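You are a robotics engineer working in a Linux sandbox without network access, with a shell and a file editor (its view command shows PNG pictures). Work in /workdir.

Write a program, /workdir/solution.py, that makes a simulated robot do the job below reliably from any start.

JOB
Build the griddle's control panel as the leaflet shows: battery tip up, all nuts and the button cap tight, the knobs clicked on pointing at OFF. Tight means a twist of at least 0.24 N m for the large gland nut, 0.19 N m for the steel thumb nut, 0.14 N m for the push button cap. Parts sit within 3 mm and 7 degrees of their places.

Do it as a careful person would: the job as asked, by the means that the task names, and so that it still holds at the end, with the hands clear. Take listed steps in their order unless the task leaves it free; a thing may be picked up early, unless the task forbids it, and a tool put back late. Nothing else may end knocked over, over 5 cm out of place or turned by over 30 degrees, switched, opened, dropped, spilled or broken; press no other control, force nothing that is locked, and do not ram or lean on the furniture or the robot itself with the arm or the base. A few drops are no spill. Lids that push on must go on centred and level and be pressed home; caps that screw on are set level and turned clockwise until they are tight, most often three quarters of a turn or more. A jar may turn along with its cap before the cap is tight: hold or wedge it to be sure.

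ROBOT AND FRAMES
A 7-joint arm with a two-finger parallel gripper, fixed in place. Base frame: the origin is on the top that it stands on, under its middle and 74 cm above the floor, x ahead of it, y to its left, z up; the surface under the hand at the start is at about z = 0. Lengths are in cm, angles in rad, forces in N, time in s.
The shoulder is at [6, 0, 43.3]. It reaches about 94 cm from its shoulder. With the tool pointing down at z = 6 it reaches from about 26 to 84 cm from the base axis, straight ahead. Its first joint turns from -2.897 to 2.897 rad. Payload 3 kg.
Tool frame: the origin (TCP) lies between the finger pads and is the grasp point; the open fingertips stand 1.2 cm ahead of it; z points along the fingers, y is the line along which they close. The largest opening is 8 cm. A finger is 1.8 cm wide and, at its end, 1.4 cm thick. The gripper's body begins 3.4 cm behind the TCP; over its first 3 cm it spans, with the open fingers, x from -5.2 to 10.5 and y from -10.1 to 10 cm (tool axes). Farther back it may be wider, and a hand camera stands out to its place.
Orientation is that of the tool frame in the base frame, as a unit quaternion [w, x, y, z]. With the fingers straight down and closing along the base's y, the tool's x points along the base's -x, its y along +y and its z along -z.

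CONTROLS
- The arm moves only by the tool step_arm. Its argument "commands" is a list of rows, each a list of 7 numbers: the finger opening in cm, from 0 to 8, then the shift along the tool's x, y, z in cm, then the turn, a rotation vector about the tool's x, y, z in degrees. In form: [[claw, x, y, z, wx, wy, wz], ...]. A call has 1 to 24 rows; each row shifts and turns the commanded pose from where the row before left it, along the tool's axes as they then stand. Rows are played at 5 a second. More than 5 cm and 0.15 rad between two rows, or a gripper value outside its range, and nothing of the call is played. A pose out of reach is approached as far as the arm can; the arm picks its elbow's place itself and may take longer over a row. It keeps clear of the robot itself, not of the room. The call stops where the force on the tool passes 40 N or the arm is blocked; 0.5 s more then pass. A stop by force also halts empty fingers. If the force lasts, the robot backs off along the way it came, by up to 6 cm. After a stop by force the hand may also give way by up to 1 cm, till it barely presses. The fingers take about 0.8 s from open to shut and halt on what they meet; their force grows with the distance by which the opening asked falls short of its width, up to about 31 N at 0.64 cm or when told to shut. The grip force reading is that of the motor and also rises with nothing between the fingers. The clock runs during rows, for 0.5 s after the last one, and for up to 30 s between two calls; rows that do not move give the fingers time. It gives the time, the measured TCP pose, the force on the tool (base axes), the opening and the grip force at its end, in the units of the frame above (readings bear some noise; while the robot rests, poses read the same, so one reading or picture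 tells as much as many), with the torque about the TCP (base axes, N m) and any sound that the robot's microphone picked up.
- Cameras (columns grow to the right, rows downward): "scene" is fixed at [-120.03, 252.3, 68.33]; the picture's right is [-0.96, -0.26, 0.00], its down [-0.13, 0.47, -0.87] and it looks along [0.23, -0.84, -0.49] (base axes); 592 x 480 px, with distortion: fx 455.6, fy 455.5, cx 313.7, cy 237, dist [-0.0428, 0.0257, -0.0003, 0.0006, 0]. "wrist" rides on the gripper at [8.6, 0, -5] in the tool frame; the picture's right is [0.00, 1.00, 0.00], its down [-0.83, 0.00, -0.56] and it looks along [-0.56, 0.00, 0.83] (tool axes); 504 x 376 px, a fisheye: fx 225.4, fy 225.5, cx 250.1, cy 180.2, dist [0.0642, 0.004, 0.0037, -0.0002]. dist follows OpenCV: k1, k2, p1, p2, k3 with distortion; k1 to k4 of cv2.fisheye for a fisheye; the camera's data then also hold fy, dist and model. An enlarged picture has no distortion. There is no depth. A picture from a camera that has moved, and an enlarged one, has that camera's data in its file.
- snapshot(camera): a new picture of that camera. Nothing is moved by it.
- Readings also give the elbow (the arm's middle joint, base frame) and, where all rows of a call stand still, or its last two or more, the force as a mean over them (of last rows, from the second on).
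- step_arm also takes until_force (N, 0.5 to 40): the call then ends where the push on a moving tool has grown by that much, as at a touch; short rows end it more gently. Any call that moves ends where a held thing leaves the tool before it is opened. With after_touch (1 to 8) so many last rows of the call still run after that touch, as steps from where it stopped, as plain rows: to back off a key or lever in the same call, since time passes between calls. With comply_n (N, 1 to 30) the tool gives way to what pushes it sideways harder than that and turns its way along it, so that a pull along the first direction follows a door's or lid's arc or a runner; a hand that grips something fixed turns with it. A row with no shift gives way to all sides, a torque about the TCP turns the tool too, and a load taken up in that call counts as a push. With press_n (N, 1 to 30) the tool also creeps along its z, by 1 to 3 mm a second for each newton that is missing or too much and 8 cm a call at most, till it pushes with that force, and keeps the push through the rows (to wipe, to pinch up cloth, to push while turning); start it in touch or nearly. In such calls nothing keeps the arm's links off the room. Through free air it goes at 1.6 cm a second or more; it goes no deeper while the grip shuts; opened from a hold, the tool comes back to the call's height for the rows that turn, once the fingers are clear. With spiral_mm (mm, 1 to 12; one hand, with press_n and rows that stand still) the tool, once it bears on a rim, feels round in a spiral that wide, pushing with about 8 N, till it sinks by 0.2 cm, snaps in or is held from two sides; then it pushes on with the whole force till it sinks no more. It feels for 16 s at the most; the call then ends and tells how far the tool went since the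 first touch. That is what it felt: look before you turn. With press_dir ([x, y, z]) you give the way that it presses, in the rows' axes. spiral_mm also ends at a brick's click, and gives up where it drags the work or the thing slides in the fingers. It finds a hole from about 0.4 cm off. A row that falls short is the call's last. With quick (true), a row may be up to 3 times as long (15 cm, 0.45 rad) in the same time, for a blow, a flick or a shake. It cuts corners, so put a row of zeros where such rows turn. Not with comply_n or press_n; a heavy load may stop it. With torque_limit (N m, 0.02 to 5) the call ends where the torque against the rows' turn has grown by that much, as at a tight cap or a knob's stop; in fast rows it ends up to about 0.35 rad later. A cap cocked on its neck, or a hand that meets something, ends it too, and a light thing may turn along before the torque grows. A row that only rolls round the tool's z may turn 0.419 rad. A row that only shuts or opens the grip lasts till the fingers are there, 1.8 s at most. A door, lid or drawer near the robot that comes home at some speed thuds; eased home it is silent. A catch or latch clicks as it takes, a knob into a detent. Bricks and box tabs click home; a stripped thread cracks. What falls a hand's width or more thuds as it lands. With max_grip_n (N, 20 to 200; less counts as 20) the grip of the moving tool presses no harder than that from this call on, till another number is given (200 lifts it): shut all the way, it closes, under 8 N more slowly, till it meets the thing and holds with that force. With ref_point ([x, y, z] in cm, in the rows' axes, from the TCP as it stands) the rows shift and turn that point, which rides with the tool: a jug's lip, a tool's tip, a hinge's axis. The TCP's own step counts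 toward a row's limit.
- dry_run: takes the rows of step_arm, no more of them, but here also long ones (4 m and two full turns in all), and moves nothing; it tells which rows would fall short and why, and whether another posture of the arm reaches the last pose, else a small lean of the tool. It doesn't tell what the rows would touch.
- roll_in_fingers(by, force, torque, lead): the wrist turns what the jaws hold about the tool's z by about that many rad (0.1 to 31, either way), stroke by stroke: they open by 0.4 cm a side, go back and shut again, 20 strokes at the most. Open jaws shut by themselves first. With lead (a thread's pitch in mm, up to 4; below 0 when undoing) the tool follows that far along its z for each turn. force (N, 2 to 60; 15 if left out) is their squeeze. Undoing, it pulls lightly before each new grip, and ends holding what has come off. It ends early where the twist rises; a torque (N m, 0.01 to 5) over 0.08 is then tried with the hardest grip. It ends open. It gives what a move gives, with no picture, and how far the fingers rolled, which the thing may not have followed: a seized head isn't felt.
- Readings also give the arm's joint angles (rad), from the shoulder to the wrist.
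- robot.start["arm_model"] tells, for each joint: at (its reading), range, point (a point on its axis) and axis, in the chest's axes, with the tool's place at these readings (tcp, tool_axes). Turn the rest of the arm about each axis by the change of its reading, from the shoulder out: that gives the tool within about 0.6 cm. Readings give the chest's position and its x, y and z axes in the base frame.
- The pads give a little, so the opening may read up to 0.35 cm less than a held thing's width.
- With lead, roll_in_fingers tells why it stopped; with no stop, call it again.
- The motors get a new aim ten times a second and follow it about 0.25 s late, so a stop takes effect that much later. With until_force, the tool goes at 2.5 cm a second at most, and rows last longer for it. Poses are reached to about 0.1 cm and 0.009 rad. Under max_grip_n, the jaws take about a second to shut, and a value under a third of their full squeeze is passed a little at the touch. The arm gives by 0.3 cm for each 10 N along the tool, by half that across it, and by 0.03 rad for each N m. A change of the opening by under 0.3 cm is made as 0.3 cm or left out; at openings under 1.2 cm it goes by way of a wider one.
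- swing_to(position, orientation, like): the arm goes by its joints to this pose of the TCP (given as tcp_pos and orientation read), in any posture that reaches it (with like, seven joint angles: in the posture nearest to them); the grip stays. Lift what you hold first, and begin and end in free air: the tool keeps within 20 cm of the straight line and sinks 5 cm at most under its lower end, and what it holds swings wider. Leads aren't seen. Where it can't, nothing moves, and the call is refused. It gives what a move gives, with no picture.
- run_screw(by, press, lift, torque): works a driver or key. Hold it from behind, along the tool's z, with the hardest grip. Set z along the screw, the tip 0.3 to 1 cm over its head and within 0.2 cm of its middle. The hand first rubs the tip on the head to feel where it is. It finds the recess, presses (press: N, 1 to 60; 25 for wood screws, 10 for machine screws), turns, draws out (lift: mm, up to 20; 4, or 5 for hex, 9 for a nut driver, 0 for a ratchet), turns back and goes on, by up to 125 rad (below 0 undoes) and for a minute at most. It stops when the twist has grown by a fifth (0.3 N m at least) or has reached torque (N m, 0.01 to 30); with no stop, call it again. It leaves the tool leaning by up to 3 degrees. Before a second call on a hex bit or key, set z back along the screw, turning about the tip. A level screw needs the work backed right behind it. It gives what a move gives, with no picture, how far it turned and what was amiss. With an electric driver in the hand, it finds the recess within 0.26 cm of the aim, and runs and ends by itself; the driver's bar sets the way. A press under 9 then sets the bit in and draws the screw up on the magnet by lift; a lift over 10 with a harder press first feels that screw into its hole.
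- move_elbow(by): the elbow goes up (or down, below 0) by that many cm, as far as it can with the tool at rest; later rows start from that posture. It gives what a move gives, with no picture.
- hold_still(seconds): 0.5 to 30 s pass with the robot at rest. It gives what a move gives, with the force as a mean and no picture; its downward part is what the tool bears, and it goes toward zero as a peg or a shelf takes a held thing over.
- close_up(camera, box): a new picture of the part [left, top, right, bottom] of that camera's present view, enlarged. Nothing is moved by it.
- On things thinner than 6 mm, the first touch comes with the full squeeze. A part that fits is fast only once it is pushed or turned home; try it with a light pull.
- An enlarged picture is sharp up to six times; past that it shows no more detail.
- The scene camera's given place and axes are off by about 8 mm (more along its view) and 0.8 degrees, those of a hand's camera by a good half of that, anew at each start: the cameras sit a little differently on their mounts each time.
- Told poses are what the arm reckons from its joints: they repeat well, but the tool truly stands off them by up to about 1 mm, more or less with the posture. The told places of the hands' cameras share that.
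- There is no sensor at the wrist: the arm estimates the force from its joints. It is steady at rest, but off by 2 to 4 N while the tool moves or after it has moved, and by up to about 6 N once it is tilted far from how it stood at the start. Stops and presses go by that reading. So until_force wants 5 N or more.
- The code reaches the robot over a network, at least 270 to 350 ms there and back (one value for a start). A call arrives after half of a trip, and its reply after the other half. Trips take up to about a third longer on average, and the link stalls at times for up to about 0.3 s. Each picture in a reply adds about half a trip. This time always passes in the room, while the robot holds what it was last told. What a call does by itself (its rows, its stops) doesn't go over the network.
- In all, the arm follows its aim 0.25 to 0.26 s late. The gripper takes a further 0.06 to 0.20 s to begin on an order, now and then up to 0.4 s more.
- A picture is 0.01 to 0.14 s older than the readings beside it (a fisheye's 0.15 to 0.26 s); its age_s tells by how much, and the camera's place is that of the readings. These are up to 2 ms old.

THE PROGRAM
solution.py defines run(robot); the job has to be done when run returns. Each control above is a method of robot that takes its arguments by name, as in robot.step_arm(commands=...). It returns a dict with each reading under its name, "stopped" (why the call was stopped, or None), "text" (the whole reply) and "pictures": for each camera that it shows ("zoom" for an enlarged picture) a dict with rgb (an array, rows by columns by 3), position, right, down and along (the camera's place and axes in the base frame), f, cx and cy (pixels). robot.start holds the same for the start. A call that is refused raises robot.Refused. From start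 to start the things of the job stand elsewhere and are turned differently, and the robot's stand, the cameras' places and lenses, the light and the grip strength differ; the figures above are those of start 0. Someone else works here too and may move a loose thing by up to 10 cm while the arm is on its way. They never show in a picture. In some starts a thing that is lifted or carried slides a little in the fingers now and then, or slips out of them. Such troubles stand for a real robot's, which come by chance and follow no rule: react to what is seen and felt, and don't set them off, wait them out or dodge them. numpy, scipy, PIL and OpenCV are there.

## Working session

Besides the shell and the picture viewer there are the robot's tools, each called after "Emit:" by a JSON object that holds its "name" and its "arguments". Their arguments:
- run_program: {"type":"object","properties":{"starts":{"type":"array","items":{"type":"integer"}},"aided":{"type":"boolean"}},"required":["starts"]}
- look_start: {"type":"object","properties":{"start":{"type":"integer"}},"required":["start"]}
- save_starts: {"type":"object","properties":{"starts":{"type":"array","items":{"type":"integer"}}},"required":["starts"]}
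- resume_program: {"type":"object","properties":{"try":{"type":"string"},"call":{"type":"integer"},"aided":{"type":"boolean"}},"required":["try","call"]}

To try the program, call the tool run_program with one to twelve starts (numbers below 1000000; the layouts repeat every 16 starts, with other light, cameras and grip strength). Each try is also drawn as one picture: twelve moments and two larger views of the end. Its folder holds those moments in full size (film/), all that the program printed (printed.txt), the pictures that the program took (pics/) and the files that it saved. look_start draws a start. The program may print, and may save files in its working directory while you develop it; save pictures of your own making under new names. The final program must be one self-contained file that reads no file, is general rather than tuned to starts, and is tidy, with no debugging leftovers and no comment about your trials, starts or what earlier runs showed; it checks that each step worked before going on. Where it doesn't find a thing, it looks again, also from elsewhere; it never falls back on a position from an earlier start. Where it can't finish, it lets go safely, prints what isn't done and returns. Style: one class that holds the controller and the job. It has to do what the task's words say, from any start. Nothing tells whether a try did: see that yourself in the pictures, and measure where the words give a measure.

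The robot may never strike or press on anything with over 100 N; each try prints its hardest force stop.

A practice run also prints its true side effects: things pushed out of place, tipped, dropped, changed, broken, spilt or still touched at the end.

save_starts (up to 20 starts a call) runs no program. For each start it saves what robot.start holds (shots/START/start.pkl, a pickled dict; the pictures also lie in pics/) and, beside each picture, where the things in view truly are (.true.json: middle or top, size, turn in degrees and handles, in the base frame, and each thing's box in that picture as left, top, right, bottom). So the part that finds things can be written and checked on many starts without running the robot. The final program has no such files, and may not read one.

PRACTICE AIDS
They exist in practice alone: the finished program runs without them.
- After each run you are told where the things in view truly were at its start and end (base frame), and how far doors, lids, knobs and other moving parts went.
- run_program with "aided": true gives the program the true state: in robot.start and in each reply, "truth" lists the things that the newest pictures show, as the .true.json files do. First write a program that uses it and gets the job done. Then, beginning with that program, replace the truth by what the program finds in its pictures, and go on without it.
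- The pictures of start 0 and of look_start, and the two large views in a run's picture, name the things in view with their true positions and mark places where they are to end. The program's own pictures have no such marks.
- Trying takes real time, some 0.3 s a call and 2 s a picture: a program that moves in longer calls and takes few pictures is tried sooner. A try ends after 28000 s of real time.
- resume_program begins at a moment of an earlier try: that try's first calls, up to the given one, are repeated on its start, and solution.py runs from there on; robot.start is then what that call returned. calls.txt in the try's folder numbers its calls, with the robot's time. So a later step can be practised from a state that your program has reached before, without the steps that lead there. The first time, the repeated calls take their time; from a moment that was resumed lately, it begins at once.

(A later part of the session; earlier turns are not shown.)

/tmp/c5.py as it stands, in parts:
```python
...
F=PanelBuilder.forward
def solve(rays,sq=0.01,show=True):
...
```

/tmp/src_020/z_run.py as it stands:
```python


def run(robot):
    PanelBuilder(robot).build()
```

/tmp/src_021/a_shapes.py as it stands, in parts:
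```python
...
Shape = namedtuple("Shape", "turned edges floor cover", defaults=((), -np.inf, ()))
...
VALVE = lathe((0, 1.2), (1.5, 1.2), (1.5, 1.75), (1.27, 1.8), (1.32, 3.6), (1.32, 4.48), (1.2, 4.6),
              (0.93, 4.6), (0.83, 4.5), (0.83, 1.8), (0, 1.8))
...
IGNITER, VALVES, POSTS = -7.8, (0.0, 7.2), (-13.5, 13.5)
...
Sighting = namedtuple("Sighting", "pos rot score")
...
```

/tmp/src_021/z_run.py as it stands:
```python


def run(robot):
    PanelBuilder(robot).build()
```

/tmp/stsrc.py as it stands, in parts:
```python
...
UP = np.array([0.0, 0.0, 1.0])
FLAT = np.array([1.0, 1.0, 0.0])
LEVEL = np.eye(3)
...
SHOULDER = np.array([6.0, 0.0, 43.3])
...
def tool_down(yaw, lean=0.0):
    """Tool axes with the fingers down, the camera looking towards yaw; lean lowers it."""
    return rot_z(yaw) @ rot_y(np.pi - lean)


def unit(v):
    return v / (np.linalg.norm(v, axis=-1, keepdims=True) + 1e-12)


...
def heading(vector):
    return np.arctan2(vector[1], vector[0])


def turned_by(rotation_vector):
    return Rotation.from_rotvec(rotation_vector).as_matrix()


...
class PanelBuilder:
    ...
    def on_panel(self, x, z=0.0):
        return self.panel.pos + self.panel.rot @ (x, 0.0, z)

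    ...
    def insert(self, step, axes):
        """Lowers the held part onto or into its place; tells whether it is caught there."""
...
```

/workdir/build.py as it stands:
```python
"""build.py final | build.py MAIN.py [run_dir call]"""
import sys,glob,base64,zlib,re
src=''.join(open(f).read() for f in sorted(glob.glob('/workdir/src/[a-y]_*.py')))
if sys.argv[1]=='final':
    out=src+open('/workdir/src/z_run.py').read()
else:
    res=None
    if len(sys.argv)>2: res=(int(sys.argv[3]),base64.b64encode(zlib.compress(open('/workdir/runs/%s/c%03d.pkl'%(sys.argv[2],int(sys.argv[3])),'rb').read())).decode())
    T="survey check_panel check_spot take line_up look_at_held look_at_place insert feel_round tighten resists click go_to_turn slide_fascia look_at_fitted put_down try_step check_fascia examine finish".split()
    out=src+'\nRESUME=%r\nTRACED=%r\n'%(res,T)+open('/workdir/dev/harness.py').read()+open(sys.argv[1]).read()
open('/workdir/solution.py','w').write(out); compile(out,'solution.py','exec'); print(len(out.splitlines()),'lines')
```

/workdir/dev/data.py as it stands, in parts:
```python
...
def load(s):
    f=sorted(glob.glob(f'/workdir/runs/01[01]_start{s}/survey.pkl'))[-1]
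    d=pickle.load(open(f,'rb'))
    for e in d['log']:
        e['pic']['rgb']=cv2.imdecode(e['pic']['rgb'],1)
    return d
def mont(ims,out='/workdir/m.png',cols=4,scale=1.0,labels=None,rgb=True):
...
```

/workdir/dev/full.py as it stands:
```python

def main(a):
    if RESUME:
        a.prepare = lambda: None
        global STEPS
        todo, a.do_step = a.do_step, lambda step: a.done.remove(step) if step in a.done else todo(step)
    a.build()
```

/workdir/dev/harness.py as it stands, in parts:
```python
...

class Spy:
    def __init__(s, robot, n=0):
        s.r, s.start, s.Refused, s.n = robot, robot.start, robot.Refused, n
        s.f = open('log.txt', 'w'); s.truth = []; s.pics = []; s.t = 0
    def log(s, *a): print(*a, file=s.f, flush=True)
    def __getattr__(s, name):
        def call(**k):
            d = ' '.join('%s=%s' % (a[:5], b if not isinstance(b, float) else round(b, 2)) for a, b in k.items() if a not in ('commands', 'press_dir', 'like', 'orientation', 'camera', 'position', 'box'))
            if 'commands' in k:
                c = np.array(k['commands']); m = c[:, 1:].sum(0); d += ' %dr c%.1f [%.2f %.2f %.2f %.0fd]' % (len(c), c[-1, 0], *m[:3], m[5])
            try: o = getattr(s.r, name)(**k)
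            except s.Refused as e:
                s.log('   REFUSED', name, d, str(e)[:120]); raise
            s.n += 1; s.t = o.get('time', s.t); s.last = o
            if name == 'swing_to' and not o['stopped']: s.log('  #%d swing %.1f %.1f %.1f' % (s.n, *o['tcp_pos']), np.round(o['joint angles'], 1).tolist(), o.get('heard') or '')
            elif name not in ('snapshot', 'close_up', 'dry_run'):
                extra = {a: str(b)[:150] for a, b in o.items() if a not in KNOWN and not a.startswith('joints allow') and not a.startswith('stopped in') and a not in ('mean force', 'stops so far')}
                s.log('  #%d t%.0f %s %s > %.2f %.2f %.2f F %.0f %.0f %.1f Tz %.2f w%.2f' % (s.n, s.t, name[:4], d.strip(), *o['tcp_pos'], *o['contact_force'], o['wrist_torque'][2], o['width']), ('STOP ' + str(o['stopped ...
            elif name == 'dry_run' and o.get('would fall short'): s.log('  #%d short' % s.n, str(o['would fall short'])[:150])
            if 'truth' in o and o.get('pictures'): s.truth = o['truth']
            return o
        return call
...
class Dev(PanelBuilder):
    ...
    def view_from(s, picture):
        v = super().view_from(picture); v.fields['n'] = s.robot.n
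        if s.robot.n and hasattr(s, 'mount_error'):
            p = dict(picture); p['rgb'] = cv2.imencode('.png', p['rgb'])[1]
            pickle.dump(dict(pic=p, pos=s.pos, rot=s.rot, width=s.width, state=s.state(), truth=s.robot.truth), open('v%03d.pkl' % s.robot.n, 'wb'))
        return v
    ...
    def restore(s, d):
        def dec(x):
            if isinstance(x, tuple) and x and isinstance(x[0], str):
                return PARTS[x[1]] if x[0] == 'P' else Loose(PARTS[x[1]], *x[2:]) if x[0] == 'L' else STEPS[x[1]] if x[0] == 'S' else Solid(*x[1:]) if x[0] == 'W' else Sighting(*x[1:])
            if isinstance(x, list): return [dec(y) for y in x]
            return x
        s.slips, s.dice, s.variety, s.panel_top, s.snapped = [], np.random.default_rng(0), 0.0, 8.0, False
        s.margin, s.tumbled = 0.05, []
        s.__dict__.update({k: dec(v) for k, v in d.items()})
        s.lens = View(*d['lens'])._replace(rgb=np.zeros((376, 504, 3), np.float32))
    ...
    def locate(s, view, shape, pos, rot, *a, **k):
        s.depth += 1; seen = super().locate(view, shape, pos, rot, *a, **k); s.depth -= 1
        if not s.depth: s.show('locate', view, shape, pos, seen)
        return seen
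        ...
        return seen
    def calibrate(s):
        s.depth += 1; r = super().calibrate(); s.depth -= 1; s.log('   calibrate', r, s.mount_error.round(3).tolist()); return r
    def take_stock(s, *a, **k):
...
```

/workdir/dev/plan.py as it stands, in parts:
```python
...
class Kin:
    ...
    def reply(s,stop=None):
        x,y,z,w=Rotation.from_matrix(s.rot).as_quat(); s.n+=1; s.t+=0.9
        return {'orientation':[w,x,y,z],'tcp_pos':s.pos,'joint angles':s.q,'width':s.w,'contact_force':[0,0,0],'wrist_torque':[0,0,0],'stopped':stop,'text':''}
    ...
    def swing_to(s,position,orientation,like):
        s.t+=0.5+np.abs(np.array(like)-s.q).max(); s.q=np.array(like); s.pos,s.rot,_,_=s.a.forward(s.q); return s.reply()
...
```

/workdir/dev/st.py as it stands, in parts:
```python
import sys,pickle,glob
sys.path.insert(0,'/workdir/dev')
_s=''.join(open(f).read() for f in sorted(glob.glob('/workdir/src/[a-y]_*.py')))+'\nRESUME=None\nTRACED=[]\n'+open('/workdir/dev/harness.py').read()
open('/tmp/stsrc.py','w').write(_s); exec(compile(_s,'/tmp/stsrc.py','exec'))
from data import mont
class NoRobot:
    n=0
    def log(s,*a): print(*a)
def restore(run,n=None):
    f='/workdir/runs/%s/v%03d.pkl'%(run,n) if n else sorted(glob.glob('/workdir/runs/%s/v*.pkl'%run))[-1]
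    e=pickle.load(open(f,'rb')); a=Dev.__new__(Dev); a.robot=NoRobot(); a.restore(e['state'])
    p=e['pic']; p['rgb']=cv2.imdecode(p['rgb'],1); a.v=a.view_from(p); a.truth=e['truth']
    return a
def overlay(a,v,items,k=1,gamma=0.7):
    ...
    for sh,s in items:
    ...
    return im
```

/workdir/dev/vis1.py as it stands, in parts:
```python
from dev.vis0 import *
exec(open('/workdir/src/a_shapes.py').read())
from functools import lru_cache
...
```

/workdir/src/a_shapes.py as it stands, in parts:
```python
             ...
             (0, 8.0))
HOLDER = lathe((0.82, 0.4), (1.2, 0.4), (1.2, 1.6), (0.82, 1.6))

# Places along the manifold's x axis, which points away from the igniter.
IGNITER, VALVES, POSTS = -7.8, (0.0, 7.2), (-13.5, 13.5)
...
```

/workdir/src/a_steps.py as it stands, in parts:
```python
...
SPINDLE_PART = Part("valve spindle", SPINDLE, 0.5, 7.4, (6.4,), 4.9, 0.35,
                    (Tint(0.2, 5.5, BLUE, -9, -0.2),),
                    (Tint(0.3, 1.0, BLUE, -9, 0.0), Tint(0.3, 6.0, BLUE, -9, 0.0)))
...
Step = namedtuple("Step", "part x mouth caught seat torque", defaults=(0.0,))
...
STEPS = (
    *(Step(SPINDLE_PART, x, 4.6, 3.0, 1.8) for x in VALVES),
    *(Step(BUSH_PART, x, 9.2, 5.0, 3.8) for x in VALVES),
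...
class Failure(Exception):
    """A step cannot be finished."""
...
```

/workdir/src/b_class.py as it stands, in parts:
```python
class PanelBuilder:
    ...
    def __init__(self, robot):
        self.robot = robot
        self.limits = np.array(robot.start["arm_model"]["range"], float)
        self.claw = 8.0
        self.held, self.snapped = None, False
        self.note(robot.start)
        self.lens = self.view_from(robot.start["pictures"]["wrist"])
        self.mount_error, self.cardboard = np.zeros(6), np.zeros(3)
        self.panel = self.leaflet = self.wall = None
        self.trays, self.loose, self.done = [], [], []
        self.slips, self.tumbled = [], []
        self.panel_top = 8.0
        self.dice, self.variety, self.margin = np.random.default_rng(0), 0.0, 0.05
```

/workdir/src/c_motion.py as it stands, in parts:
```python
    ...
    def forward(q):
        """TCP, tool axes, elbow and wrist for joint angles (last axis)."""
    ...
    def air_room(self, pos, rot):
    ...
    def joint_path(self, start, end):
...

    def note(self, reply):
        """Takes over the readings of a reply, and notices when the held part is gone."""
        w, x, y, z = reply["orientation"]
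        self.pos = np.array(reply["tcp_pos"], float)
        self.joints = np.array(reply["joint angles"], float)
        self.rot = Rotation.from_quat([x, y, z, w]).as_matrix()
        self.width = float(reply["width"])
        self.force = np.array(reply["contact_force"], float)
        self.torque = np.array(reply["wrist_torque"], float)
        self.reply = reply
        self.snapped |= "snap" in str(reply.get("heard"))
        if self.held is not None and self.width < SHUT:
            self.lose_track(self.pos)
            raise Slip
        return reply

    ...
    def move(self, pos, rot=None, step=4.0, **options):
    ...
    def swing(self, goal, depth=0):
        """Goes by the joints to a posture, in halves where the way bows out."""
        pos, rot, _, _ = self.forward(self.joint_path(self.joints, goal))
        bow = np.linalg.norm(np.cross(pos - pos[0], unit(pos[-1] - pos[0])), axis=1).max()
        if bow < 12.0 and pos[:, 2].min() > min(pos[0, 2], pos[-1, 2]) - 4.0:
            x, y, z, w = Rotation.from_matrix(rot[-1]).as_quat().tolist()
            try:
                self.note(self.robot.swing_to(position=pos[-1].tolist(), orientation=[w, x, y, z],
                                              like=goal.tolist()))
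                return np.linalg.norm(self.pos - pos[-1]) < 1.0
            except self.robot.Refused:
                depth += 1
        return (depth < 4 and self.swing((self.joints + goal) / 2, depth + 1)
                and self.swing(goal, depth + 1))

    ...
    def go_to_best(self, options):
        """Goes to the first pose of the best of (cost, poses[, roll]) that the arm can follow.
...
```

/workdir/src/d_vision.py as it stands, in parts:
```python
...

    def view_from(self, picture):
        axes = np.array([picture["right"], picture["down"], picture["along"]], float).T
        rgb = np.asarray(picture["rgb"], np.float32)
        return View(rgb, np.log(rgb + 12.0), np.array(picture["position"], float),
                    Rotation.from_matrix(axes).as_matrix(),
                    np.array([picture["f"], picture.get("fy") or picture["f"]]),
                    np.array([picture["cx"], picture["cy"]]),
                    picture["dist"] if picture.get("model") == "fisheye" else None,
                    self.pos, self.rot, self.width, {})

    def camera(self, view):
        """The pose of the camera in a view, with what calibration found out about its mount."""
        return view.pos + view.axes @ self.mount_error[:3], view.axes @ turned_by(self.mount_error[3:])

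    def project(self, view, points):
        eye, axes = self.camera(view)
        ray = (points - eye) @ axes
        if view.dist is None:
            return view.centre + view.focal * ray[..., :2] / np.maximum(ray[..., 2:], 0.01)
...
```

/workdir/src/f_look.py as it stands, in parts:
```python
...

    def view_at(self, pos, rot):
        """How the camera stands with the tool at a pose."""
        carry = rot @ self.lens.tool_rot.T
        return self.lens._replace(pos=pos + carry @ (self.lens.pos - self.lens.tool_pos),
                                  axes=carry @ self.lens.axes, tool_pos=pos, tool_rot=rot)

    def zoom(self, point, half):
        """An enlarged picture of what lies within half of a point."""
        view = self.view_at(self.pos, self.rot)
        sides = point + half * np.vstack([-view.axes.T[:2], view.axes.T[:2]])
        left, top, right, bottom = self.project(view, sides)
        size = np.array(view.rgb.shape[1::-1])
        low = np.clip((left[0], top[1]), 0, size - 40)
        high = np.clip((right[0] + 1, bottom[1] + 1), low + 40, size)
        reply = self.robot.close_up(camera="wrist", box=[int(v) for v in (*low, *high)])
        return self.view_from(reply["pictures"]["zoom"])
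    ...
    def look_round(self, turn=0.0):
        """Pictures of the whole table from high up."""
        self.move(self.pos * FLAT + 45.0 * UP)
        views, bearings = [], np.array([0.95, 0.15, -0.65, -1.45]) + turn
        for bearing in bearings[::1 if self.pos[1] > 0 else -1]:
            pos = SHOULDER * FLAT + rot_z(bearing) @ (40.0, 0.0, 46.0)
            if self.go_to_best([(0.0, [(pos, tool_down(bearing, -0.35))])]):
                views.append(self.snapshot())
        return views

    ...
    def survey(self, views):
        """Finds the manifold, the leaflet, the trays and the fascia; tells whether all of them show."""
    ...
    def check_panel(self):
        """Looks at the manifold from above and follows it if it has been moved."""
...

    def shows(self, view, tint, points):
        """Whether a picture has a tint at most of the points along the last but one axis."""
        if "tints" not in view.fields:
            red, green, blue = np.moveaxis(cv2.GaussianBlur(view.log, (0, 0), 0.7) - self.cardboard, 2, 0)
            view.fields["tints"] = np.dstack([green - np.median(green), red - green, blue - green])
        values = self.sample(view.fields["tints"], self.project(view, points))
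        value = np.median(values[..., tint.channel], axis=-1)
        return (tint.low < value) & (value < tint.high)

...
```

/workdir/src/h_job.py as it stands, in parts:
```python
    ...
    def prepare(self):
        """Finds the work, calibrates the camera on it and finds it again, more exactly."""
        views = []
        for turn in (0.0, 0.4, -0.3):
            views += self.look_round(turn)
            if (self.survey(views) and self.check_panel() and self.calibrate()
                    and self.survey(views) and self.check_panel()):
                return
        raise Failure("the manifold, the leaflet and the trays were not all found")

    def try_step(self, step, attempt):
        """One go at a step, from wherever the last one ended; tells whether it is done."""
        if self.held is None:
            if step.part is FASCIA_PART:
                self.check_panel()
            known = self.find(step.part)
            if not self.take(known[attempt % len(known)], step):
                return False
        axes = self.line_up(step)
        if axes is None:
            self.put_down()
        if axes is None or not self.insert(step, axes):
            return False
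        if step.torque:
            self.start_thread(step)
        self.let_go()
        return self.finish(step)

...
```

```bash
cd /workdir && cat > /tmp/c7.py <<'E'
import sys; sys.path.insert(0,'/tmp')
from c5 import *
rays=pickle.load(open('/workdir/runs/026_start40/rays.pkl','rb'))
def tt(rays,show):
    A=np.vstack([np.c_[r['tr'],np.eye(3)] for r in rays]); b=np.concatenate([r['pos']-r['tp'] for r in rays])
    x=np.linalg.lstsq(np.vstack([A,[[0,0,0,0,0,1]]]),np.r_[b,0],rcond=None)[0]; print(x,(A@x-b).std(), 'tp-FK',np.mean([r['tp']-F(r['q'])[0] for r in rays],0),np.std([r['tp']-F(r['q'])[0] for r in rays],0).max(), 'rot', np.std([Rotation.from_matrix(r['tr'].T@r['axes']).as_rotvec() for r in rays],0))
    if show:
        MR=Rotation.from_matrix([r['tr'].T@r['axes'] for r in rays]).mean().as_matrix()
        solve([dict(r,pos=r['tp']+r['tr']@x[:3],axes=r['tr']@MR) for r in rays])
tt(rays,1)
for run,rays in list(pickle.load(open('/tmp/rays.pkl','rb')).items())[::3]:
    if len(rays)>4: tt(rays,0)
E
python /tmp/c7.py; grep -v "^  #\|^     " runs/026_start40/log.txt | head -3; python - <<'E'
import pickle,glob
f=sorted(glob.glob('/workdir/shots/*/start.pkl'))[3]; d=pickle.load(open(f,'rb')); print({k:v for k,v in d.items() if k not in('pictures','text','arm_model','truth')}); print({k:v for k,v in d['pictures']['wrist'].items() if k!='rgb'})
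E
cat runs/026_start40/pics/*zoom*.json | head -c 900; ls runs/026_start40/pics | head -5
```

```text
[ 8.6098  0.0058 -5.0381 -0.0502  0.0485 -0.0142] 0.020009524432110255 tp-FK [ 0.0073  0.0006 -0.0057] 0.0283525974481067 rot [0.0019 0.0014 0.0017]
[-0.0572 -0.1379  0.1236 -0.0036 -0.0026 -0.0006 25.2338 14.4965] 
 dq [ 0.     -0.0012  0.0001  0.0025 -0.0061 -0.008   0.0011] 
 sd [0.01   0.0005 0.0011 0.0007 0.0006 0.0005 0.0097] 
 res [0.03 0.01 0.04 0.03 0.   0.02 0.02 0.01 0.03 0.01 0.02 0.02 0.01 0.02 0.01 0.03 0.   0.01 0.02 0.   0.01] [-0.03 -0.08 -0.03 -0.06 -0.03  0.02  0.02 -0.02  0.01  0.01 -0.   -0.01 -0.04  0.18 -0.09  0.07  0.01 -0.07  0.09  0.05  0.04]
[ 8.6149  0.0054 -5.0179  0.0471  0.0022  0.0002] 0.014979142433704826 tp-FK [0.0038 0.0173 0.0019] 0.02432527581121385 rot [0.0007 0.0012 0.0011]
[ 8.6869  0.0119 -4.9865  0.0083 -0.0679  0.0001] 0.018632575798525303 tp-FK [-0.0008  0.0061  0.002 ] 0.04357713929922054 rot [0.0021 0.002  0.0026]
[ 8.624   0.0066 -5.0108 -0.0295 -0.04    0.0001] 0.016330994055240747 tp-FK [-0.0046  0.0245 -0.0038] 0.04826237842830773 rot [0.0008 0.001  0.0015]
[ 8.6208  0.0172 -5.0203  0.0493  0.0563  0.0003] 0.0239105496466427 tp-FK [0.0071 0.0176 0.0047] 0.02895980061953945 rot [0.0013 0.0011 0.0016]
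[ 8.6223  0.0142 -5.0098  0.0436  0.0465  0.0001] 0.010016630138038229 tp-FK [ 0.0205 -0.0002  0.0025] 0.037537528166008166 rot [0.0019 0.0018 0.0013]
[ 8.6183  0.0069 -5.0189 -0.0445 -0.0465  0.0003] 0.01884457192548192 tp-FK [-0.0044 -0.0138 -0.0044] 0.04332684537062953 rot [0.0011 0.0019 0.0015]
[ 8.6163  0.0015 -5.0235 -0.0263 -0.0579  0.0001] 0.016275729715901632 tp-FK [0.007  0.0112 0.0011] 0.027426438076342315 rot [0.0005 0.0013 0.0018]
[ 8.6297  0.0037 -5.0153 -0.0396  0.0549  0.0001] 0.012586839532646244 tp-FK [-0.0193  0.0155 -0.0026] 0.05145638128853451 rot [0.0012 0.0014 0.0008]
{'stopped': None, 'time': 0.0, 'tcp_pos': [41.86, 24.5, 34.75], 'orientation': [0.0, 0.0, 1.0, 0.0], 'contact_force': [0.0, 0.0, 0.0], 'wrist_torque': [0.0, 0.0, 0.0], 'width': 8.01, 'grasp_force': 0.0, 'joint angles': [0.565, -0.222, 0.033, 2.552, 0.01, 0.812, 0.592], 'elbow': [6.8, 0.81, 75.89], 'chest position': [-0.01, 0.02, 43.3], 'chest axes': [[1.0, 0.0, 0.0], [0.0, 1.0, 0.0], [0.0, 0.0, 1.0]]}
{'position': array([33.28, 24.53, 39.76]), 'right': array([ 9.e-04,  1.e+00, -0.e+00]), 'down': array([ 8.277e-01, -7.000e-04,  5.613e-01]), 'along': array([ 5.613e-01, -5.000e-04, -8.277e-01]), 'f': 225.4, 'cx': 250.1, 'cy': 180.2, 'fy': 225.5, 'dist': array([ 0.0642,  0.004 ,  0.0037, -0.0002]), 'model': 'fisheye', 'age_s': 0.174}
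{"position": [16.42, 14.54, 18.04], "right": [0.0004, 1.0, -0.0003], "down": [0.8286, -0.0002, 0.5597], "along": [0.5597, -0.0005, -0.8286], "f": 888.6, "cx": 256.6, "cy": 291.1, "age_s": 0.189}{"position": [17.55, 10.26, 18.01], "right": [-0.4975, 0.8675, 0.0006], "down": [0.7163, 0.4105, 0.5643], "along": [0.4893, 0.2812, -0.8256], "f": 888.6, "cx": 256.6, "cy": 293.3, "age_s": 0.193}{"position": [20.76, 7.1, 17.99], "right": [-0.8642, 0.5032, 0.0019], "down": [0.4164, 0.7129, 0.5642], "along": [0.2826, 0.4884, -0.8256], "f": 887.7, "cx": 252.1, "cy": 295.3, "age_s": 0.183}{"position": [25.04, 5.91, 18.02], "right": [-1.0, 0.0026, -0.0018], "down": [0.0012, 0.8247, 0.5655], "along": [0.0029, 0.5655, -0.8247], "f": 892.8, "cx": 254.5, "cy": 291.3, "age_s": 0.174}{"position": [29.35, 7.09, 18.02], "right": [-0.8656, -0.5008, -0.0016], "down": [-0.4139, 0.7135, 0.5654], "along": [-0.282, 000_scene.json
000_scene.png
000_wrist.json
000_wrist.png
002_zoom.json
```

```bash
cd /workdir && for f in runs/0{17,18,20,22,23}_*/log.txt; do n=$(grep -c "SLIP" $f); if [ $n -gt 0 ]; then echo "== $f"; grep -n -B3 "^SLIP" $f | grep -v "^--" | cut -c1-230 | grep -v "locate\|fit " ; fi; done | head -90
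```

```text
== runs/020_start2/log.txt
101-  #70 t140 step until=7.0 6r c2.0 [0.03 -0.05 1.73 -0d] > 73.59 19.89 6.72 F -0 -0 0.0 Tz 0.06 w1.94  
102-  #71 t141 step 1r c0.0 [0.00 0.00 0.00 0d] > 73.58 19.87 6.74 F -0 1 0.6 Tz 0.00 w0.95  
103-  #72 t143 step 5r c0.0 [0.04 0.04 -9.36 -0d] > 73.50 19.89 14.43 F -1 -1 -0.6 Tz -0.04 w0.00 STOP in row 5: the held thing left the tool; the commanded pose is now the measured one 
104:SLIP at [73.5  19.89 14.43]
== runs/020_start8/log.txt
67-  #41 t102 step until=7.0 6r c2.0 [0.07 0.02 1.66 0d] > 38.08 39.93 6.79 F 1 0 2.7 Tz 0.13 w2.02  
68-  #42 t103 step 1r c0.0 [0.00 0.00 0.00 0d] > 38.08 39.94 6.80 F -0 0 3.4 Tz 0.18 w0.95  
69-  #43 t104 step 5r c0.0 [0.01 0.06 -9.30 -0d] > 37.98 40.02 14.53 F 0 1 1.0 Tz 0.27 w0.00 STOP in row 5: the held thing left the tool; the commanded pose is now the measured one 
70:SLIP at [37.98 40.02 14.53]
817-   REFUSED swing_to  it found no way there; nothing moved
818-  #490 swing 33.7 22.5 12.8 [0.6, 0.3, -0.1, 2.7, -1.3, 0.1, -0.5] 
819-  #491 t979 swin  > 32.43 15.17 13.12 F 0 0 1.7 Tz 0.30 w0.00 STOP  thing left the tool; the commanded pose is now the measured one 
820:SLIP at [32.43 15.17 13.12]
== runs/022_start20/log.txt
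100-  #59 t125 step until=7.0 6r c2.0 [-0.03 -0.03 1.66 0d] > 66.25 12.80 6.77 F -2 2 3.0 Tz 0.06 w1.96  
101-  #60 t127 step 1r c0.0 [0.00 0.00 0.00 0d] > 66.24 12.80 6.78 F -2 2 3.1 Tz 0.07 w0.96  
102-  #61 t128 step 5r c0.0 [-0.07 -0.03 -9.32 -0d] > 66.32 12.74 13.45 F -2 0 0.3 Tz -0.04 w0.00 STOP in row 4: the held thing left the tool; the commande 
103:SLIP at [66.32 12.74 13.45]
== runs/023_start45/log.txt
328-  #201 t691 step 5r c0.0 [-0.06 -0.02 -9.18 -0d] > 37.99 39.91 14.22 F 1 1 0.6 Tz 0.06 w1.33  
329-< take True cpu 1.3 ('held', array([-0.03, -0.  ,  4.72]), array([-0.01, -0.  , -1.  ]))
330-  #202 t692 swin  > 35.04 35.69 14.56 F 0 -0 0.4 Tz 0.17 w0.00 STOP  thing left the tool; the commanded pose is now the  
331:SLIP at [35.04 35.69 14.56]
362-< take True cpu 0.5 ('held', array([-0.02, -0.01,  4.6 ]), array([-0.,  0., -1.]))
363-> put_down
364-  #220 t747 swin  > 27.47 41.06 14.27 F 1 -1 0.4 Tz 0.27 w0.00 STOP  thing left the tool; the commanded pose is now the  {'heard': 'thud'}
365:SLIP at [27.47 41.06 14.27]
```

```bash
cd /workdir && cp -r src /tmp/src_023 && grep -n "self.camera(\|mount_error" src/*.py | cut -c1-170; grep -ln "camera(\|mount_error" dev/*.py
```

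```text
src/b_class.py:13:        self.mount_error, self.cardboard = np.zeros(6), np.zeros(3)
src/d_vision.py:16:        return view.pos + view.axes @ self.mount_error[:3], view.axes @ turned_by(self.mount_error[3:])
src/d_vision.py:19:        eye, axes = self.camera(view)
src/d_vision.py:34:        eye = (self.camera(view)[0] - view.tool_pos) @ view.tool_rot
src/d_vision.py:101:        eye = self.camera(view)[0]
src/d_vision.py:169:        pixel = np.linalg.norm(self.camera(view)[0] - pos) / view.focal[0]
src/f_look.py:84:            self.mount_error, found = guess[:6], [guess[:3] / 0.45, guess[3:6] / 0.01]
src/f_look.py:86:                eye, axes = self.camera(view)
src/f_look.py:99:            eye, axes = self.camera(view)
src/f_look.py:105:                result = least_squares(misses, np.r_[self.mount_error, seen.pos[:2]], loss="soft_l1")
src/f_look.py:106:                self.mount_error, valve = result.x[:6], np.r_[result.x[6:], 0.0]
src/f_look.py:121:        near_side = rot_z(heading(self.camera(view)[0] - places.mean(0)) + np.linspace(-1, 1, 5))
src/f_look.py:127:        eye = self.camera(view)[0]
src/f_look.py:155:        eye = self.camera(view)[0]
src/f_search.py:41:        pixel = np.linalg.norm(self.camera(views[0])[0] - middle) / views[0].focal[0]
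src/f_search.py:45:            tried, depths = [], np.arange(-2.5, 2.5, 0.12)[:, None] * unit(self.camera(view)[0] - middle)
src/f_search.py:79:        eye, size = self.camera(view)[0], min(part.radius, part.height / 2)
dev/e1.py
dev/e8.py
dev/harness.py
dev/off.py
dev/ov.py
dev/surv.py
```

```bash
cd /workdir && python - <<'E'
import re
def sub(f,a,b,n=1):
    s=open(f).read(); assert a in s,(f,a); open(f,'w').write(s.replace(a,b) if n==0 else s.replace(a,b,n))
sub('src/b_class.py','''        self.claw = 8.0
        self.held, self.snapped = None, False
        self.note(robot.start)
        self.lens = self.view_from(robot.start["pictures"]["wrist"])
        self.mount_error, self.cardboard = np.zeros(6), np.zeros(3)
''','''        self.mount_error, self.joint_error = np.zeros(6), np.zeros(7)
        self.claw, self.held, self.snapped = 8.0, None, False
        self.note(robot.start)
        self.lens, self.cardboard = self.told_view(robot.start["pictures"]["wrist"]), np.zeros(3)
''')
sub('src/d_vision.py','''    def view_from(self, picture):
        axes''','''    def told_view(self, picture):
        """A picture with the camera's data as the robot tells them."""
        axes''')
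sub('src/d_vision.py','''    def camera(self, view):
        """The pose of the camera in a view, with what calibration found out about its mount."""
        return view.pos + view.axes @ self.mount_error[:3], view.axes @ turned_by(self.mount_error[3:])

    def project(self, view, points):
        eye, axes = self.camera(view)
        ray = (points - eye) @ axes
''','''    def view_at(self, pos, rot):
        """How the camera stands with the tool at a pose, by what calibration found out."""
        carry = rot @ self.lens.tool_rot.T
        eye, axes = pos + carry @ (self.lens.pos - self.lens.tool_pos), carry @ self.lens.axes
        return self.lens._replace(pos=eye + axes @ self.mount_error[:3], tool_pos=pos, tool_rot=rot,
                                  axes=axes @ turned_by(self.mount_error[3:]))

    def view_from(self, picture):
        here = self.view_at(self.pos, self.rot)
        return self.told_view(picture)._replace(pos=here.pos, axes=here.axes)

    @staticmethod
    def project(view, points):
        ray = (points - view.pos) @ view.axes
''')
sub('src/f_look.py','''    def view_at(self, pos, rot):
        """How the camera stands with the tool at a pose."""
        carry = rot @ self.lens.tool_rot.T
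        return self.lens._replace(pos=pos + carry @ (self.lens.pos - self.lens.tool_pos),
                                  axes=carry @ self.lens.axes, tool_pos=pos, tool_rot=rot)

''','')
for f in ('d_vision','f_look','f_search'):
    p='src/%s.py'%f; s=open(p).read(); s=re.sub(r'self\.camera\((views?(?:\[0\])?)\)\[0\]',r'\1.pos',s); open(p,'w').write(s)
s=open('src/f_look.py').read(); i=s.index('    def calibrate('); j=s.index('    def shows(')
s=s[:i]+'''    def sight_valve(self, valve):
        """The ray from the camera to the mouth of a valve, in the camera's axes; None if unseen."""
        view, best = self.zoom(valve + 4.0 * UP, 4.5), Sighting(valve, LEVEL, 0.0)
        for depth in (0.0, 0.5, -0.5, 1.0, -1.0, 1.5, -1.5):
            if best.score < 0.62:
                seen = self.locate(view, VALVE, valve + depth * unit(valve - view.pos), LEVEL,
                                   (2.0, 2.0, 0), (0.5, 0.5, 0.5, 0, 0, 0))
                best = max(best, seen, key=lambda sighting: sighting.score)
        return (best.pos + VALVE_TOP * UP - view.pos) @ view.axes if best.score > 0.45 else None

    def calibrate(self):
        """Finds the errors of the camera's mount and the joints' zeros, from looks at a valve."""
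        spreads = np.repeat((0.45, 0.008, 0.005), (3, 3, 5))
        guess, looks, miss = np.r_[np.zeros(11), self.on_panel(VALVES[0])[:2]], [], np.inf
        bearing = heading(self.panel.pos - SHOULDER)

        def misses(guess):
            self.mount_error, self.joint_error = guess[:6], np.r_[0.0, guess[6:11], 0.0]
            found = [guess[:11] / spreads]
            for readings, ray in looks:
                view = self.view_at(*self.corrected(*readings)[1:])
                due = (np.r_[guess[11:], VALVE_TOP] - view.pos) @ view.axes
                found += [np.cross(unit(ray), due) / 0.03, [(due - ray) @ unit(ray) / 0.1]]
            return np.concatenate(found)

        for k in range(16):
            valve = np.r_[guess[11:], 0.0]
            rot = tool_down(bearing + 0.4 * k, (-0.45, 0.0, 0.35)[k % 3])
            pos = valve + 4.0 * UP + rot @ (0, (0, 4, 0, 0, -4)[k % 5], -(9, 9, 20, 14)[k % 4])
            if self.air_room(pos, rot) < 0.5 or not self.go_to_best([(0.0, [(pos, rot)])]):
                continue
            ray = self.sight_valve(valve)
            if ray is not None:
                looks.append((self.readings, ray))
                guess = least_squares(misses, guess, loss="soft_l1", x_scale="jac").x
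                miss = np.median(np.abs(misses(guess)[11:]))
                self.note(self.reply)
        return len(looks) >= 6 and miss < 1.0

'''+s[j:]
s=s.replace('''        self.move(self.pos * FLAT + 45.0 * UP)
        views''','''        if self.panel is None:
            self.move(self.pos * FLAT + 45.0 * UP)
        views''')
open('src/f_look.py','w').write(s)
sub('src/a_shapes.py','''# Places along''','''VALVE_TOP = 4.6

# Places along''')
sub('src/a_shapes.py','''(0.82, 1.6))

VALVE_TOP''','''(0.82, 1.6))
VALVE_TOP''')
sub('src/a_steps.py','Step(SPINDLE_PART, x, 4.6,','Step(SPINDLE_PART, x, VALVE_TOP,')
sub('src/c_motion.py','''    def note(self, reply):
        """Takes over the readings of a reply, and notices when the held part is gone."""
        w, x, y, z = reply["orientation"]
        self.pos = np.array(reply["tcp_pos"], float)
        self.joints = np.array(reply["joint angles"], float)
        self.rot = Rotation.from_quat([x, y, z, w]).as_matrix()
''','''    def corrected(self, joints, pos, rot):
        """Readings of the joints and the tool's pose, by what calibration found out."""
        places, axes, _, _ = self.forward(np.array([joints, joints + self.joint_error]))
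        return joints + self.joint_error, pos + places[1] - places[0], axes[1] @ axes[0].T @ rot

    def note(self, reply):
        """Takes over the readings of a reply, and notices when the held part is gone."""
        w, x, y, z = reply["orientation"]
        self.readings = (np.array(reply["joint angles"], float), np.array(reply["tcp_pos"], float),
                         Rotation.from_quat([x, y, z, w]).as_matrix())
        self.joints, self.pos, self.rot = self.corrected(*self.readings)
''')
sub('src/c_motion.py','''            x, y, z, w = Rotation.from_matrix(rot[-1]).as_quat().tolist()
            try:
                self.note(self.robot.swing_to(position=pos[-1].tolist(), orientation=[w, x, y, z],
                                              like=goal.tolist()))
''','''            told = goal - self.joint_error
            place, axes, _, _ = self.forward(told)
            x, y, z, w = Rotation.from_matrix(axes).as_quat().tolist()
            try:
                self.note(self.robot.swing_to(position=place.tolist(), orientation=[w, x, y, z],
                                              like=told.tolist()))
''')
sub('src/c_motion.py','''        pos, rot, _, _ = self.forward(self.joint_path(self.joints, goal))
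        bow''','''        pos = self.forward(self.joint_path(self.joints, goal))[0]
        bow''')
s=open('src/h_job.py').read(); i=s.index('        views = []\n        for turn in (0.0, 0.4'); j=s.index('    def try_step')
s=s[:i]+'''        for calibrated in (False, True):
            views = []
            for turn in (0.0, 0.4, -0.3):
                views += self.look_round(turn)
                if self.survey(views) and self.check_panel() and (calibrated or self.calibrate()):
                    break
            else:
                raise Failure("the manifold, the leaflet and the trays were not all found")

'''+s[j:]
open('src/h_job.py','w').write(s)
sub('dev/harness.py',"s.margin, s.tumbled = 0.05, []","s.margin, s.tumbled, s.joint_error = 0.05, [], np.zeros(7)")
sub('dev/harness.py',"s.mount_error.round(3).tolist()); return r","s.mount_error.round(3).tolist(), s.joint_error.round(4).tolist()); return r")
sub('dev/harness.py',"if s.robot.n and hasattr(s, 'mount_error'):","if s.robot.n and not isinstance(s.robot, NoRobot):")
sub('dev/harness.py',"class Spy:","class NoRobot:\n    n = 0\n    def log(s, *a): print(*a)\n\nclass Spy:")
sub('dev/st.py','''class NoRobot:
    n=0
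    def log(s,*a): print(*a)
''','')
E
cat > dev/ov.py <<'E'
"""ov.py run n1 n2r ... : overlays of the fits on views"""
import sys; sys.path.insert(0,'/workdir/dev')
from st import *
run=sys.argv[1]; fits=pickle.load(open('/workdir/runs/%s/fits.pkl'%run,'rb')); ims=[];lab=[]
for n in sys.argv[2:]:
    raw=n.endswith('r'); n=int(n.rstrip('r')); a=restore(run,n); F=[f for f in fits if f[0]==n and not raw]
    ims.append(overlay(a,a.v,[(Shape(*f[2]),(f[3],f[4])) for f in F])); lab.append('%d '%n+' '.join('%s %.2f'%(f[1][:5],f[5]) for f in F[:4]))
mont(ims,cols=3 if len(ims)!=4 else 2,labels=lab)
E
grep -n "camera(" src/*.py; cat src/b_class.py; python dev/ov.py 023_start45 45 47 364 366 515r 690 && grep -n "check_spot\|> examine" runs/023_start45/log.txt | sed -n 1,3p; ls runs/023_start45/v5[01]*
```

```text
class PanelBuilder:
    """The arm's controller and the job."""

    def __init__(self, robot):
        self.robot = robot
        self.limits = np.array(robot.start["arm_model"]["range"], float)
        self.mount_error, self.joint_error = np.zeros(6), np.zeros(7)
        self.claw, self.held, self.snapped = 8.0, None, False
        self.note(robot.start)
        self.lens, self.cardboard = self.told_view(robot.start["pictures"]["wrist"]), np.zeros(3)
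        self.panel = self.leaflet = self.wall = None
        self.trays, self.loose, self.done = [], [], []
        self.slips, self.tumbled = [], []
        self.panel_top = 8.0
        self.dice, self.variety, self.margin = np.random.default_rng(0), 0.0, 0.05
76:> check_spot  valve spindle
79:> examine valve spindle 
85:> examine valve spindle 
runs/023_start45/v503.pkl
runs/023_start45/v513.pkl
runs/023_start45/v515.pkl
runs/023_start45/v517.pkl
runs/023_start45/v519.pkl
```

View /workdir/m.png

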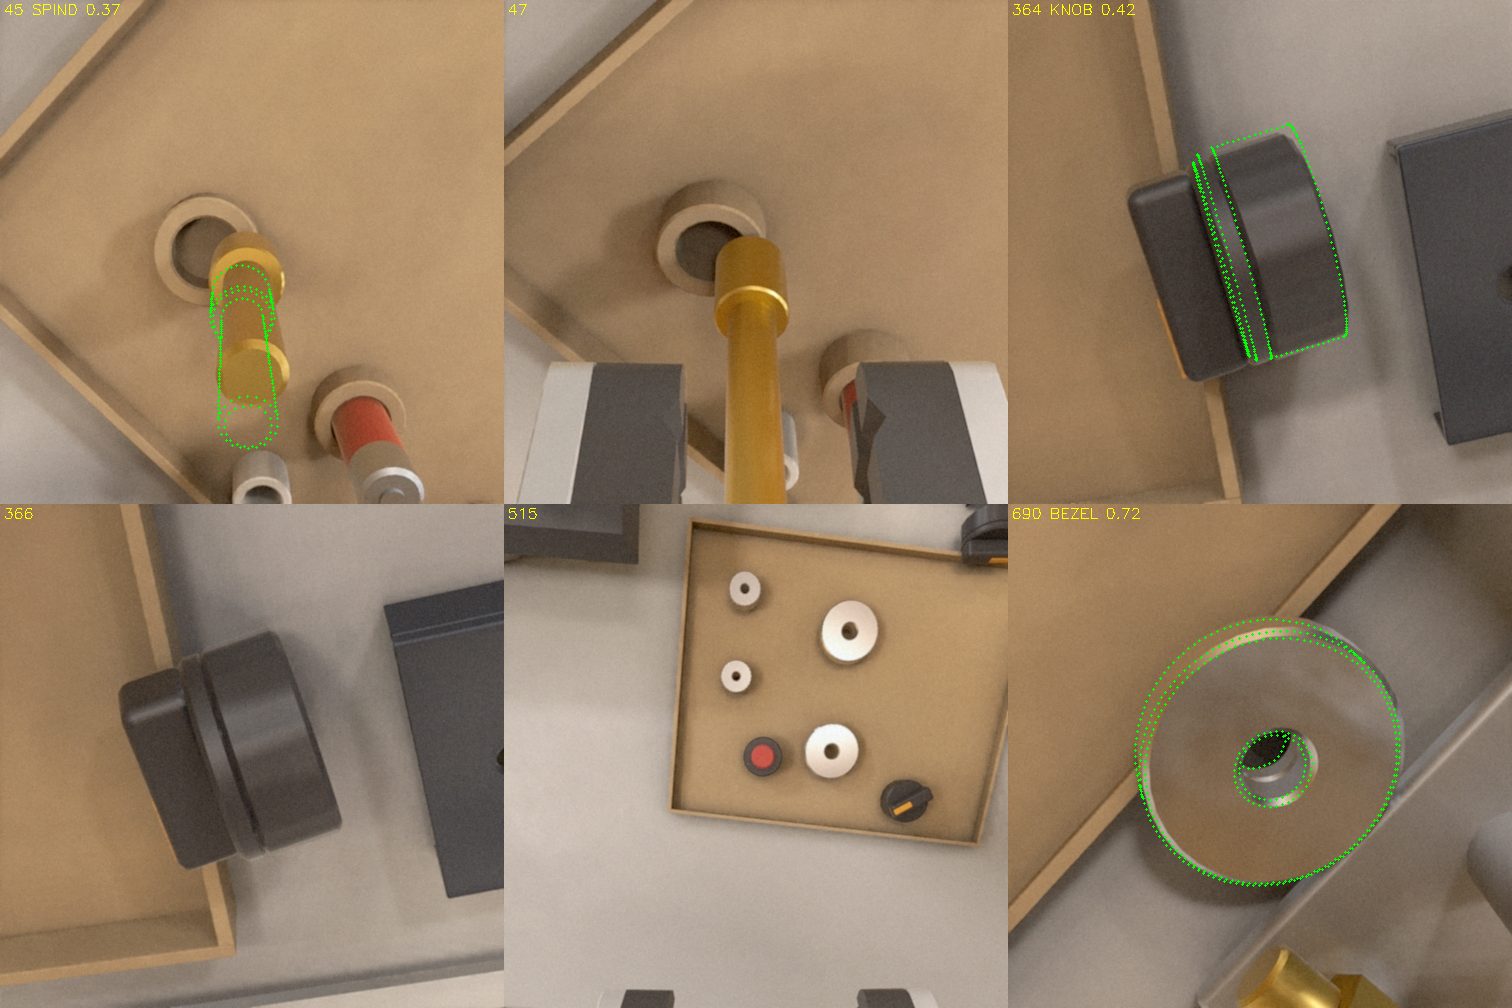

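```bash
cd /workdir && python build.py dev/full.py
```

```text
1931 lines
```

Emit:
{"name": "run_program", "arguments": {"starts": [40,33,37,43]}}

```text
start 40: the program ran to its end; ended at 1497 s after 703 calls; force stops 0; side effects: none; picture: runs/027_start40/film.png
truly, at the start (base frame, cm): gas manifold middle [25.4, 14.5, 4.0], turned -94.0 degrees; black fascia panel middle [38.4, 13.6, 0.7], turned -96.0 degrees; brass valve spindle middle [38.8, 52.0, 4.1], turned -93.0 degrees; white seal bush middle [41.6, 36.8, 1.2], turned 146.0 degrees; chrome bezel middle [26.1, -13.2, 1.2], turned 26.0 degrees; brass valve spindle middle [38.1, 40.0, 4.1], turned -93.0 degrees; white seal bush middle [22.1, 47.3, 1.2], turned 175.0 degrees; chrome bezel middle [29.0, -19.5, 1.2], turned -90.0 degrees; red igniter battery middle [38.4, 46.0, 2.9], turned -93.0 degrees; large gland nut middle [25.6, 54.9, 1.3], turned 86.0 degrees; steel thumb nut middle [20.7, -8.5, 1.2], turned -90.0 degrees; burner knob middle [37.1, -8.1, 1.8], turned -150.0 degrees; large gland nut middle [24.7, 42.6, 1.3], turned 129.0 degrees; steel thumb nut middle [20.7, -14.7, 1.2], turned -90.0 degrees; burner knob middle [39.1, -23.4, 1.8], turned -117.0 degrees; push button cap middle [22.5, -22.8, 1.6], turned 83.0 degrees
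truly, at the end (base frame, cm): gas manifold middle [25.6, 14.4, 4.0], turned -94.0 degrees; black fascia panel middle [25.4, 14.4, 6.0], turned -94.0 degrees; chrome bezel middle [25.4, 14.5, 6.9], turned 97.0 degrees; chrome bezel middle [24.8, 7.2, 6.9], turned -19.0 degrees; steel thumb nut middle [26.3, 27.9, 7.4], turned -88.0 degrees; burner knob middle [25.3, 14.5, 9.3], turned -96.0 degrees; steel thumb nut middle [24.4, 1.0, 7.4], turned -74.0 degrees; burner knob middle [24.9, 7.3, 9.3], turned -96.0 degrees; push button cap middle [25.9, 22.2, 8.1], turned -145.0 degrees; control panel leaflet middle [55.5, 15.0, 13.3], turned -90.0 degrees; valve part tray middle [30.0, 46.4, 0.8], turned -93.0 degrees; camp grill firebox middle [20.5, 15.8, -11.4], turned -90.0 degrees; knob tray middle [29.5, -15.0, 0.7], turned -90.0 degrees
The control panel is built.
 spi:35 spi:35 bus:42 bus:37 nut:134 nut:152 bat:49 fas(4):188 nut(2):194 nut:214 cap:84 bez:39 bez:45 kno:58 kno:53 | calls 694 time 1496 cpu 176

start 33: the program ran to its end; ended at 1291 s after 666 calls; force stops 0; side effects: none; picture: runs/027_start33/film.png
truly, at the start (base frame, cm): gas manifold middle [24.1, 25.6, 4.0], turned -80.0 degrees; black fascia panel middle [37.3, 25.0, 0.7], turned -92.0 degrees; brass valve spindle middle [38.0, 61.0, 4.1], turned -90.0 degrees; white seal bush middle [17.7, 55.3, 1.2], turned 140.0 degrees; chrome bezel middle [30.9, -1.4, 1.2], turned -23.0 degrees; brass valve spindle middle [38.0, 49.0, 4.1], turned -90.0 degrees; white seal bush middle [29.1, 46.9, 1.2], turned 44.0 degrees; chrome bezel middle [29.0, -9.5, 1.2], turned -90.0 degrees; red igniter battery middle [38.0, 55.0, 2.9], turned -90.0 degrees; large gland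 nut middle [22.4, 62.9, 1.3], turned -33.0 degrees; steel thumb nut middle [20.7, 1.5, 1.2], turned -90.0 degrees; burner knob middle [37.7, -0.5, 1.8], turned -90.0 degrees; large gland nut middle [21.9, 47.3, 1.3], turned -30.0 degrees; steel thumb nut middle [20.7, -4.7, 1.2], turned -90.0 degrees; burner knob middle [39.2, -13.5, 1.8], turned 3.0 degrees; push button cap middle [22.5, -13.8, 1.6], turned -161.0 degrees
truly, at the end (base frame, cm): gas manifold middle [24.0, 25.5, 4.0], turned -81.0 degrees; black fascia panel middle [23.8, 25.4, 6.0], turned -81.0 degrees; chrome bezel middle [23.8, 25.5, 6.8], turned 31.0 degrees; chrome bezel middle [24.8, 18.3, 6.8], turned -5.0 degrees; steel thumb nut middle [21.6, 38.8, 7.4], turned 116.0 degrees; burner knob middle [23.7, 25.4, 9.3], turned -82.0 degrees; steel thumb nut middle [25.8, 12.1, 7.4], turned -7.0 degrees; burner knob middle [24.8, 18.3, 9.3], turned -81.0 degrees; push button cap middle [22.5, 33.1, 8.1], turned -167.0 degrees; control panel leaflet middle [56.4, 27.0, 13.3], turned -89.0 degrees; knob tray middle [29.5, -5.0, 0.7], turned -90.0 degrees; valve part tray middle [29.5, 55.0, 0.8], turned -90.0 degrees
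The control panel is built.
 spi:34 spi:34 bus(2):58 bus:38 nut:156 nut:134 bat:28 fas:44 nut:146 nut:173 cap(2):110 bez:36 bez:40 kno:52 kno:52 | calls 636 time 1291 cpu 105

start 37: the program ran to its end; ended at 1099 s after 504 calls; force stops 0; side effects: none; picture: runs/027_start37/film.png
truly, at the start (base frame, cm): gas manifold middle [32.4, -2.3, 4.0], turned -137.0 degrees; black fascia panel middle [43.3, -12.5, 0.7], turned -132.0 degrees; brass valve spindle middle [67.1, 12.1, 4.1], turned -135.0 degrees; white seal bush middle [58.8, 24.5, 1.2], turned 147.0 degrees; brass valve spindle middle [58.6, 3.7, 4.1], turned -135.0 degrees; white seal bush middle [54.2, 20.0, 1.2], turned 96.0 degrees; red igniter battery middle [62.3, 2.5, 2.9], turned 40.0 degrees; large gland nut middle [59.7, 17.6, 1.3], turned 63.0 degrees; large gland nut middle [48.5, 13.8, 1.3], turned -82.0 degrees; valve part tray middle [56.9, 13.9, 0.8], turned -135.0 degrees
truly, at the end (base frame, cm): gas manifold middle [32.4, -2.3, 4.0], turned -137.0 degrees; black fascia panel middle [37.3, -8.4, 1.3], turned -136.0 degrees; brass valve spindle middle [27.0, -7.1, 5.5], turned -1.0 degrees; chrome bezel middle [21.2, -23.3, 1.2], turned -112.0 degrees; brass valve spindle middle [32.3, -2.1, 5.5], turned 58.0 degrees; chrome bezel middle [11.7, -29.5, 1.2], turned 143.0 degrees; red igniter battery middle [38.0, 3.3, 5.7], turned 54.0 degrees; large gland nut middle [27.0, -7.0, 4.9], turned 171.0 degrees; steel thumb nut middle [16.5, -19.5, 1.2], turned 0.0 degrees; burner knob middle [22.8, -30.5, 1.8], turned -135.0 degrees; large gland nut middle [32.3, -2.1, 4.9], turned 6.0 degrees; steel thumb nut middle [7.8, -21.5, 1.2], turned -135.0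 degrees; burner knob middle [6.2, -33.0, 1.8], turned 63.0 degrees; push button cap middle [5.4, -25.3, 1.6], turned 42.0 degrees; control panel leaflet middle [52.7, -26.3, 13.3], turned -136.0 degrees; valve part tray middle [56.9, 13.9, 0.8], turned -135.0 degrees
SLIP 186 [59.67 17.43  9.18]
SLIP 468 [38.05 -8.49 15.26]
Stopped: no fascia was found.
Not done: fascia, thumb nut, thumb nut, button cap, bezel, bezel, knob, knob.
 spi:34 spi:32 bus:44 bus:38 nut:112 nut(2):176 bat:29 fas(7):498 | calls 474 time 1099 cpu 253

start 43: the program ran to its end; ended at 1457 s after 704 calls; force stops 0; side effects: none; picture: runs/027_start43/film.png
truly, at the start (base frame, cm): gas manifold middle [25.2, 19.0, 4.0], turned -90.0 degrees; black fascia panel middle [36.9, 19.5, 0.7], turned -88.0 degrees; brass valve spindle middle [38.0, 56.0, 4.1], turned -90.0 degrees; white seal bush middle [38.8, 40.6, 1.2], turned 57.0 degrees; chrome bezel middle [27.5, -5.3, 1.2], turned -102.0 degrees; brass valve spindle middle [38.0, 44.0, 4.1], turned -90.0 degrees; white seal bush middle [26.7, 45.6, 1.2], turned -22.0 degrees; chrome bezel middle [26.7, -14.1, 1.2], turned -70.0 degrees; red igniter battery middle [41.7, 49.5, 2.9], turned -11.0 degrees; burner knob middle [37.7, -5.5, 1.8], turned -90.0 degrees; burner knob middle [34.5, -11.9, 1.8], turned 69.0 degrees; control panel leaflet middle [56.1, 19.6, 13.3], turned -92.0 degrees; knob tray middle [29.5, -10.0, 0.7], turned -90.0 degrees
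truly, at the end (base frame, cm): gas manifold middle [25.4, 19.0, 4.0], turned -90.0 degrees; black fascia panel middle [25.2, 19.0, 6.0], turned -90.0 degrees; chrome bezel middle [25.1, 19.0, 6.8], turned -57.0 degrees; chrome bezel middle [25.2, 11.7, 6.8], turned 37.0 degrees; steel thumb nut middle [25.2, 5.5, 7.4], turned -110.0 degrees; burner knob middle [25.1, 19.0, 9.3], turned -89.0 degrees; steel thumb nut middle [25.0, 32.5, 7.4], turned 162.0 degrees; burner knob middle [25.2, 11.8, 9.3], turned -89.0 degrees; push button cap middle [25.1, 26.8, 8.1], turned 178.0 degrees; control panel leaflet middle [56.1, 19.6, 13.3], turned -92.0 degrees; valve part tray middle [29.5, 50.0, 0.8], turned -90.0 degrees; camp grill firebox middle [20.5, 20.8, -11.4], turned -90.0 degrees; knob tray middle [29.5, -10.0, 0.7], turned -90.0 degrees
SLIP 314 [33.18 28.68 14.57]
The control panel is built.
 spi:35 spi:37 bus:41 bus:37 nut:110 nut:116 bat:30 fas(2):86 nut(2):221 nut:201 cap:115 bez:36 bez(2):79 kno(4):119 kno:53 | calls 693 time 1456 cpu 189
```

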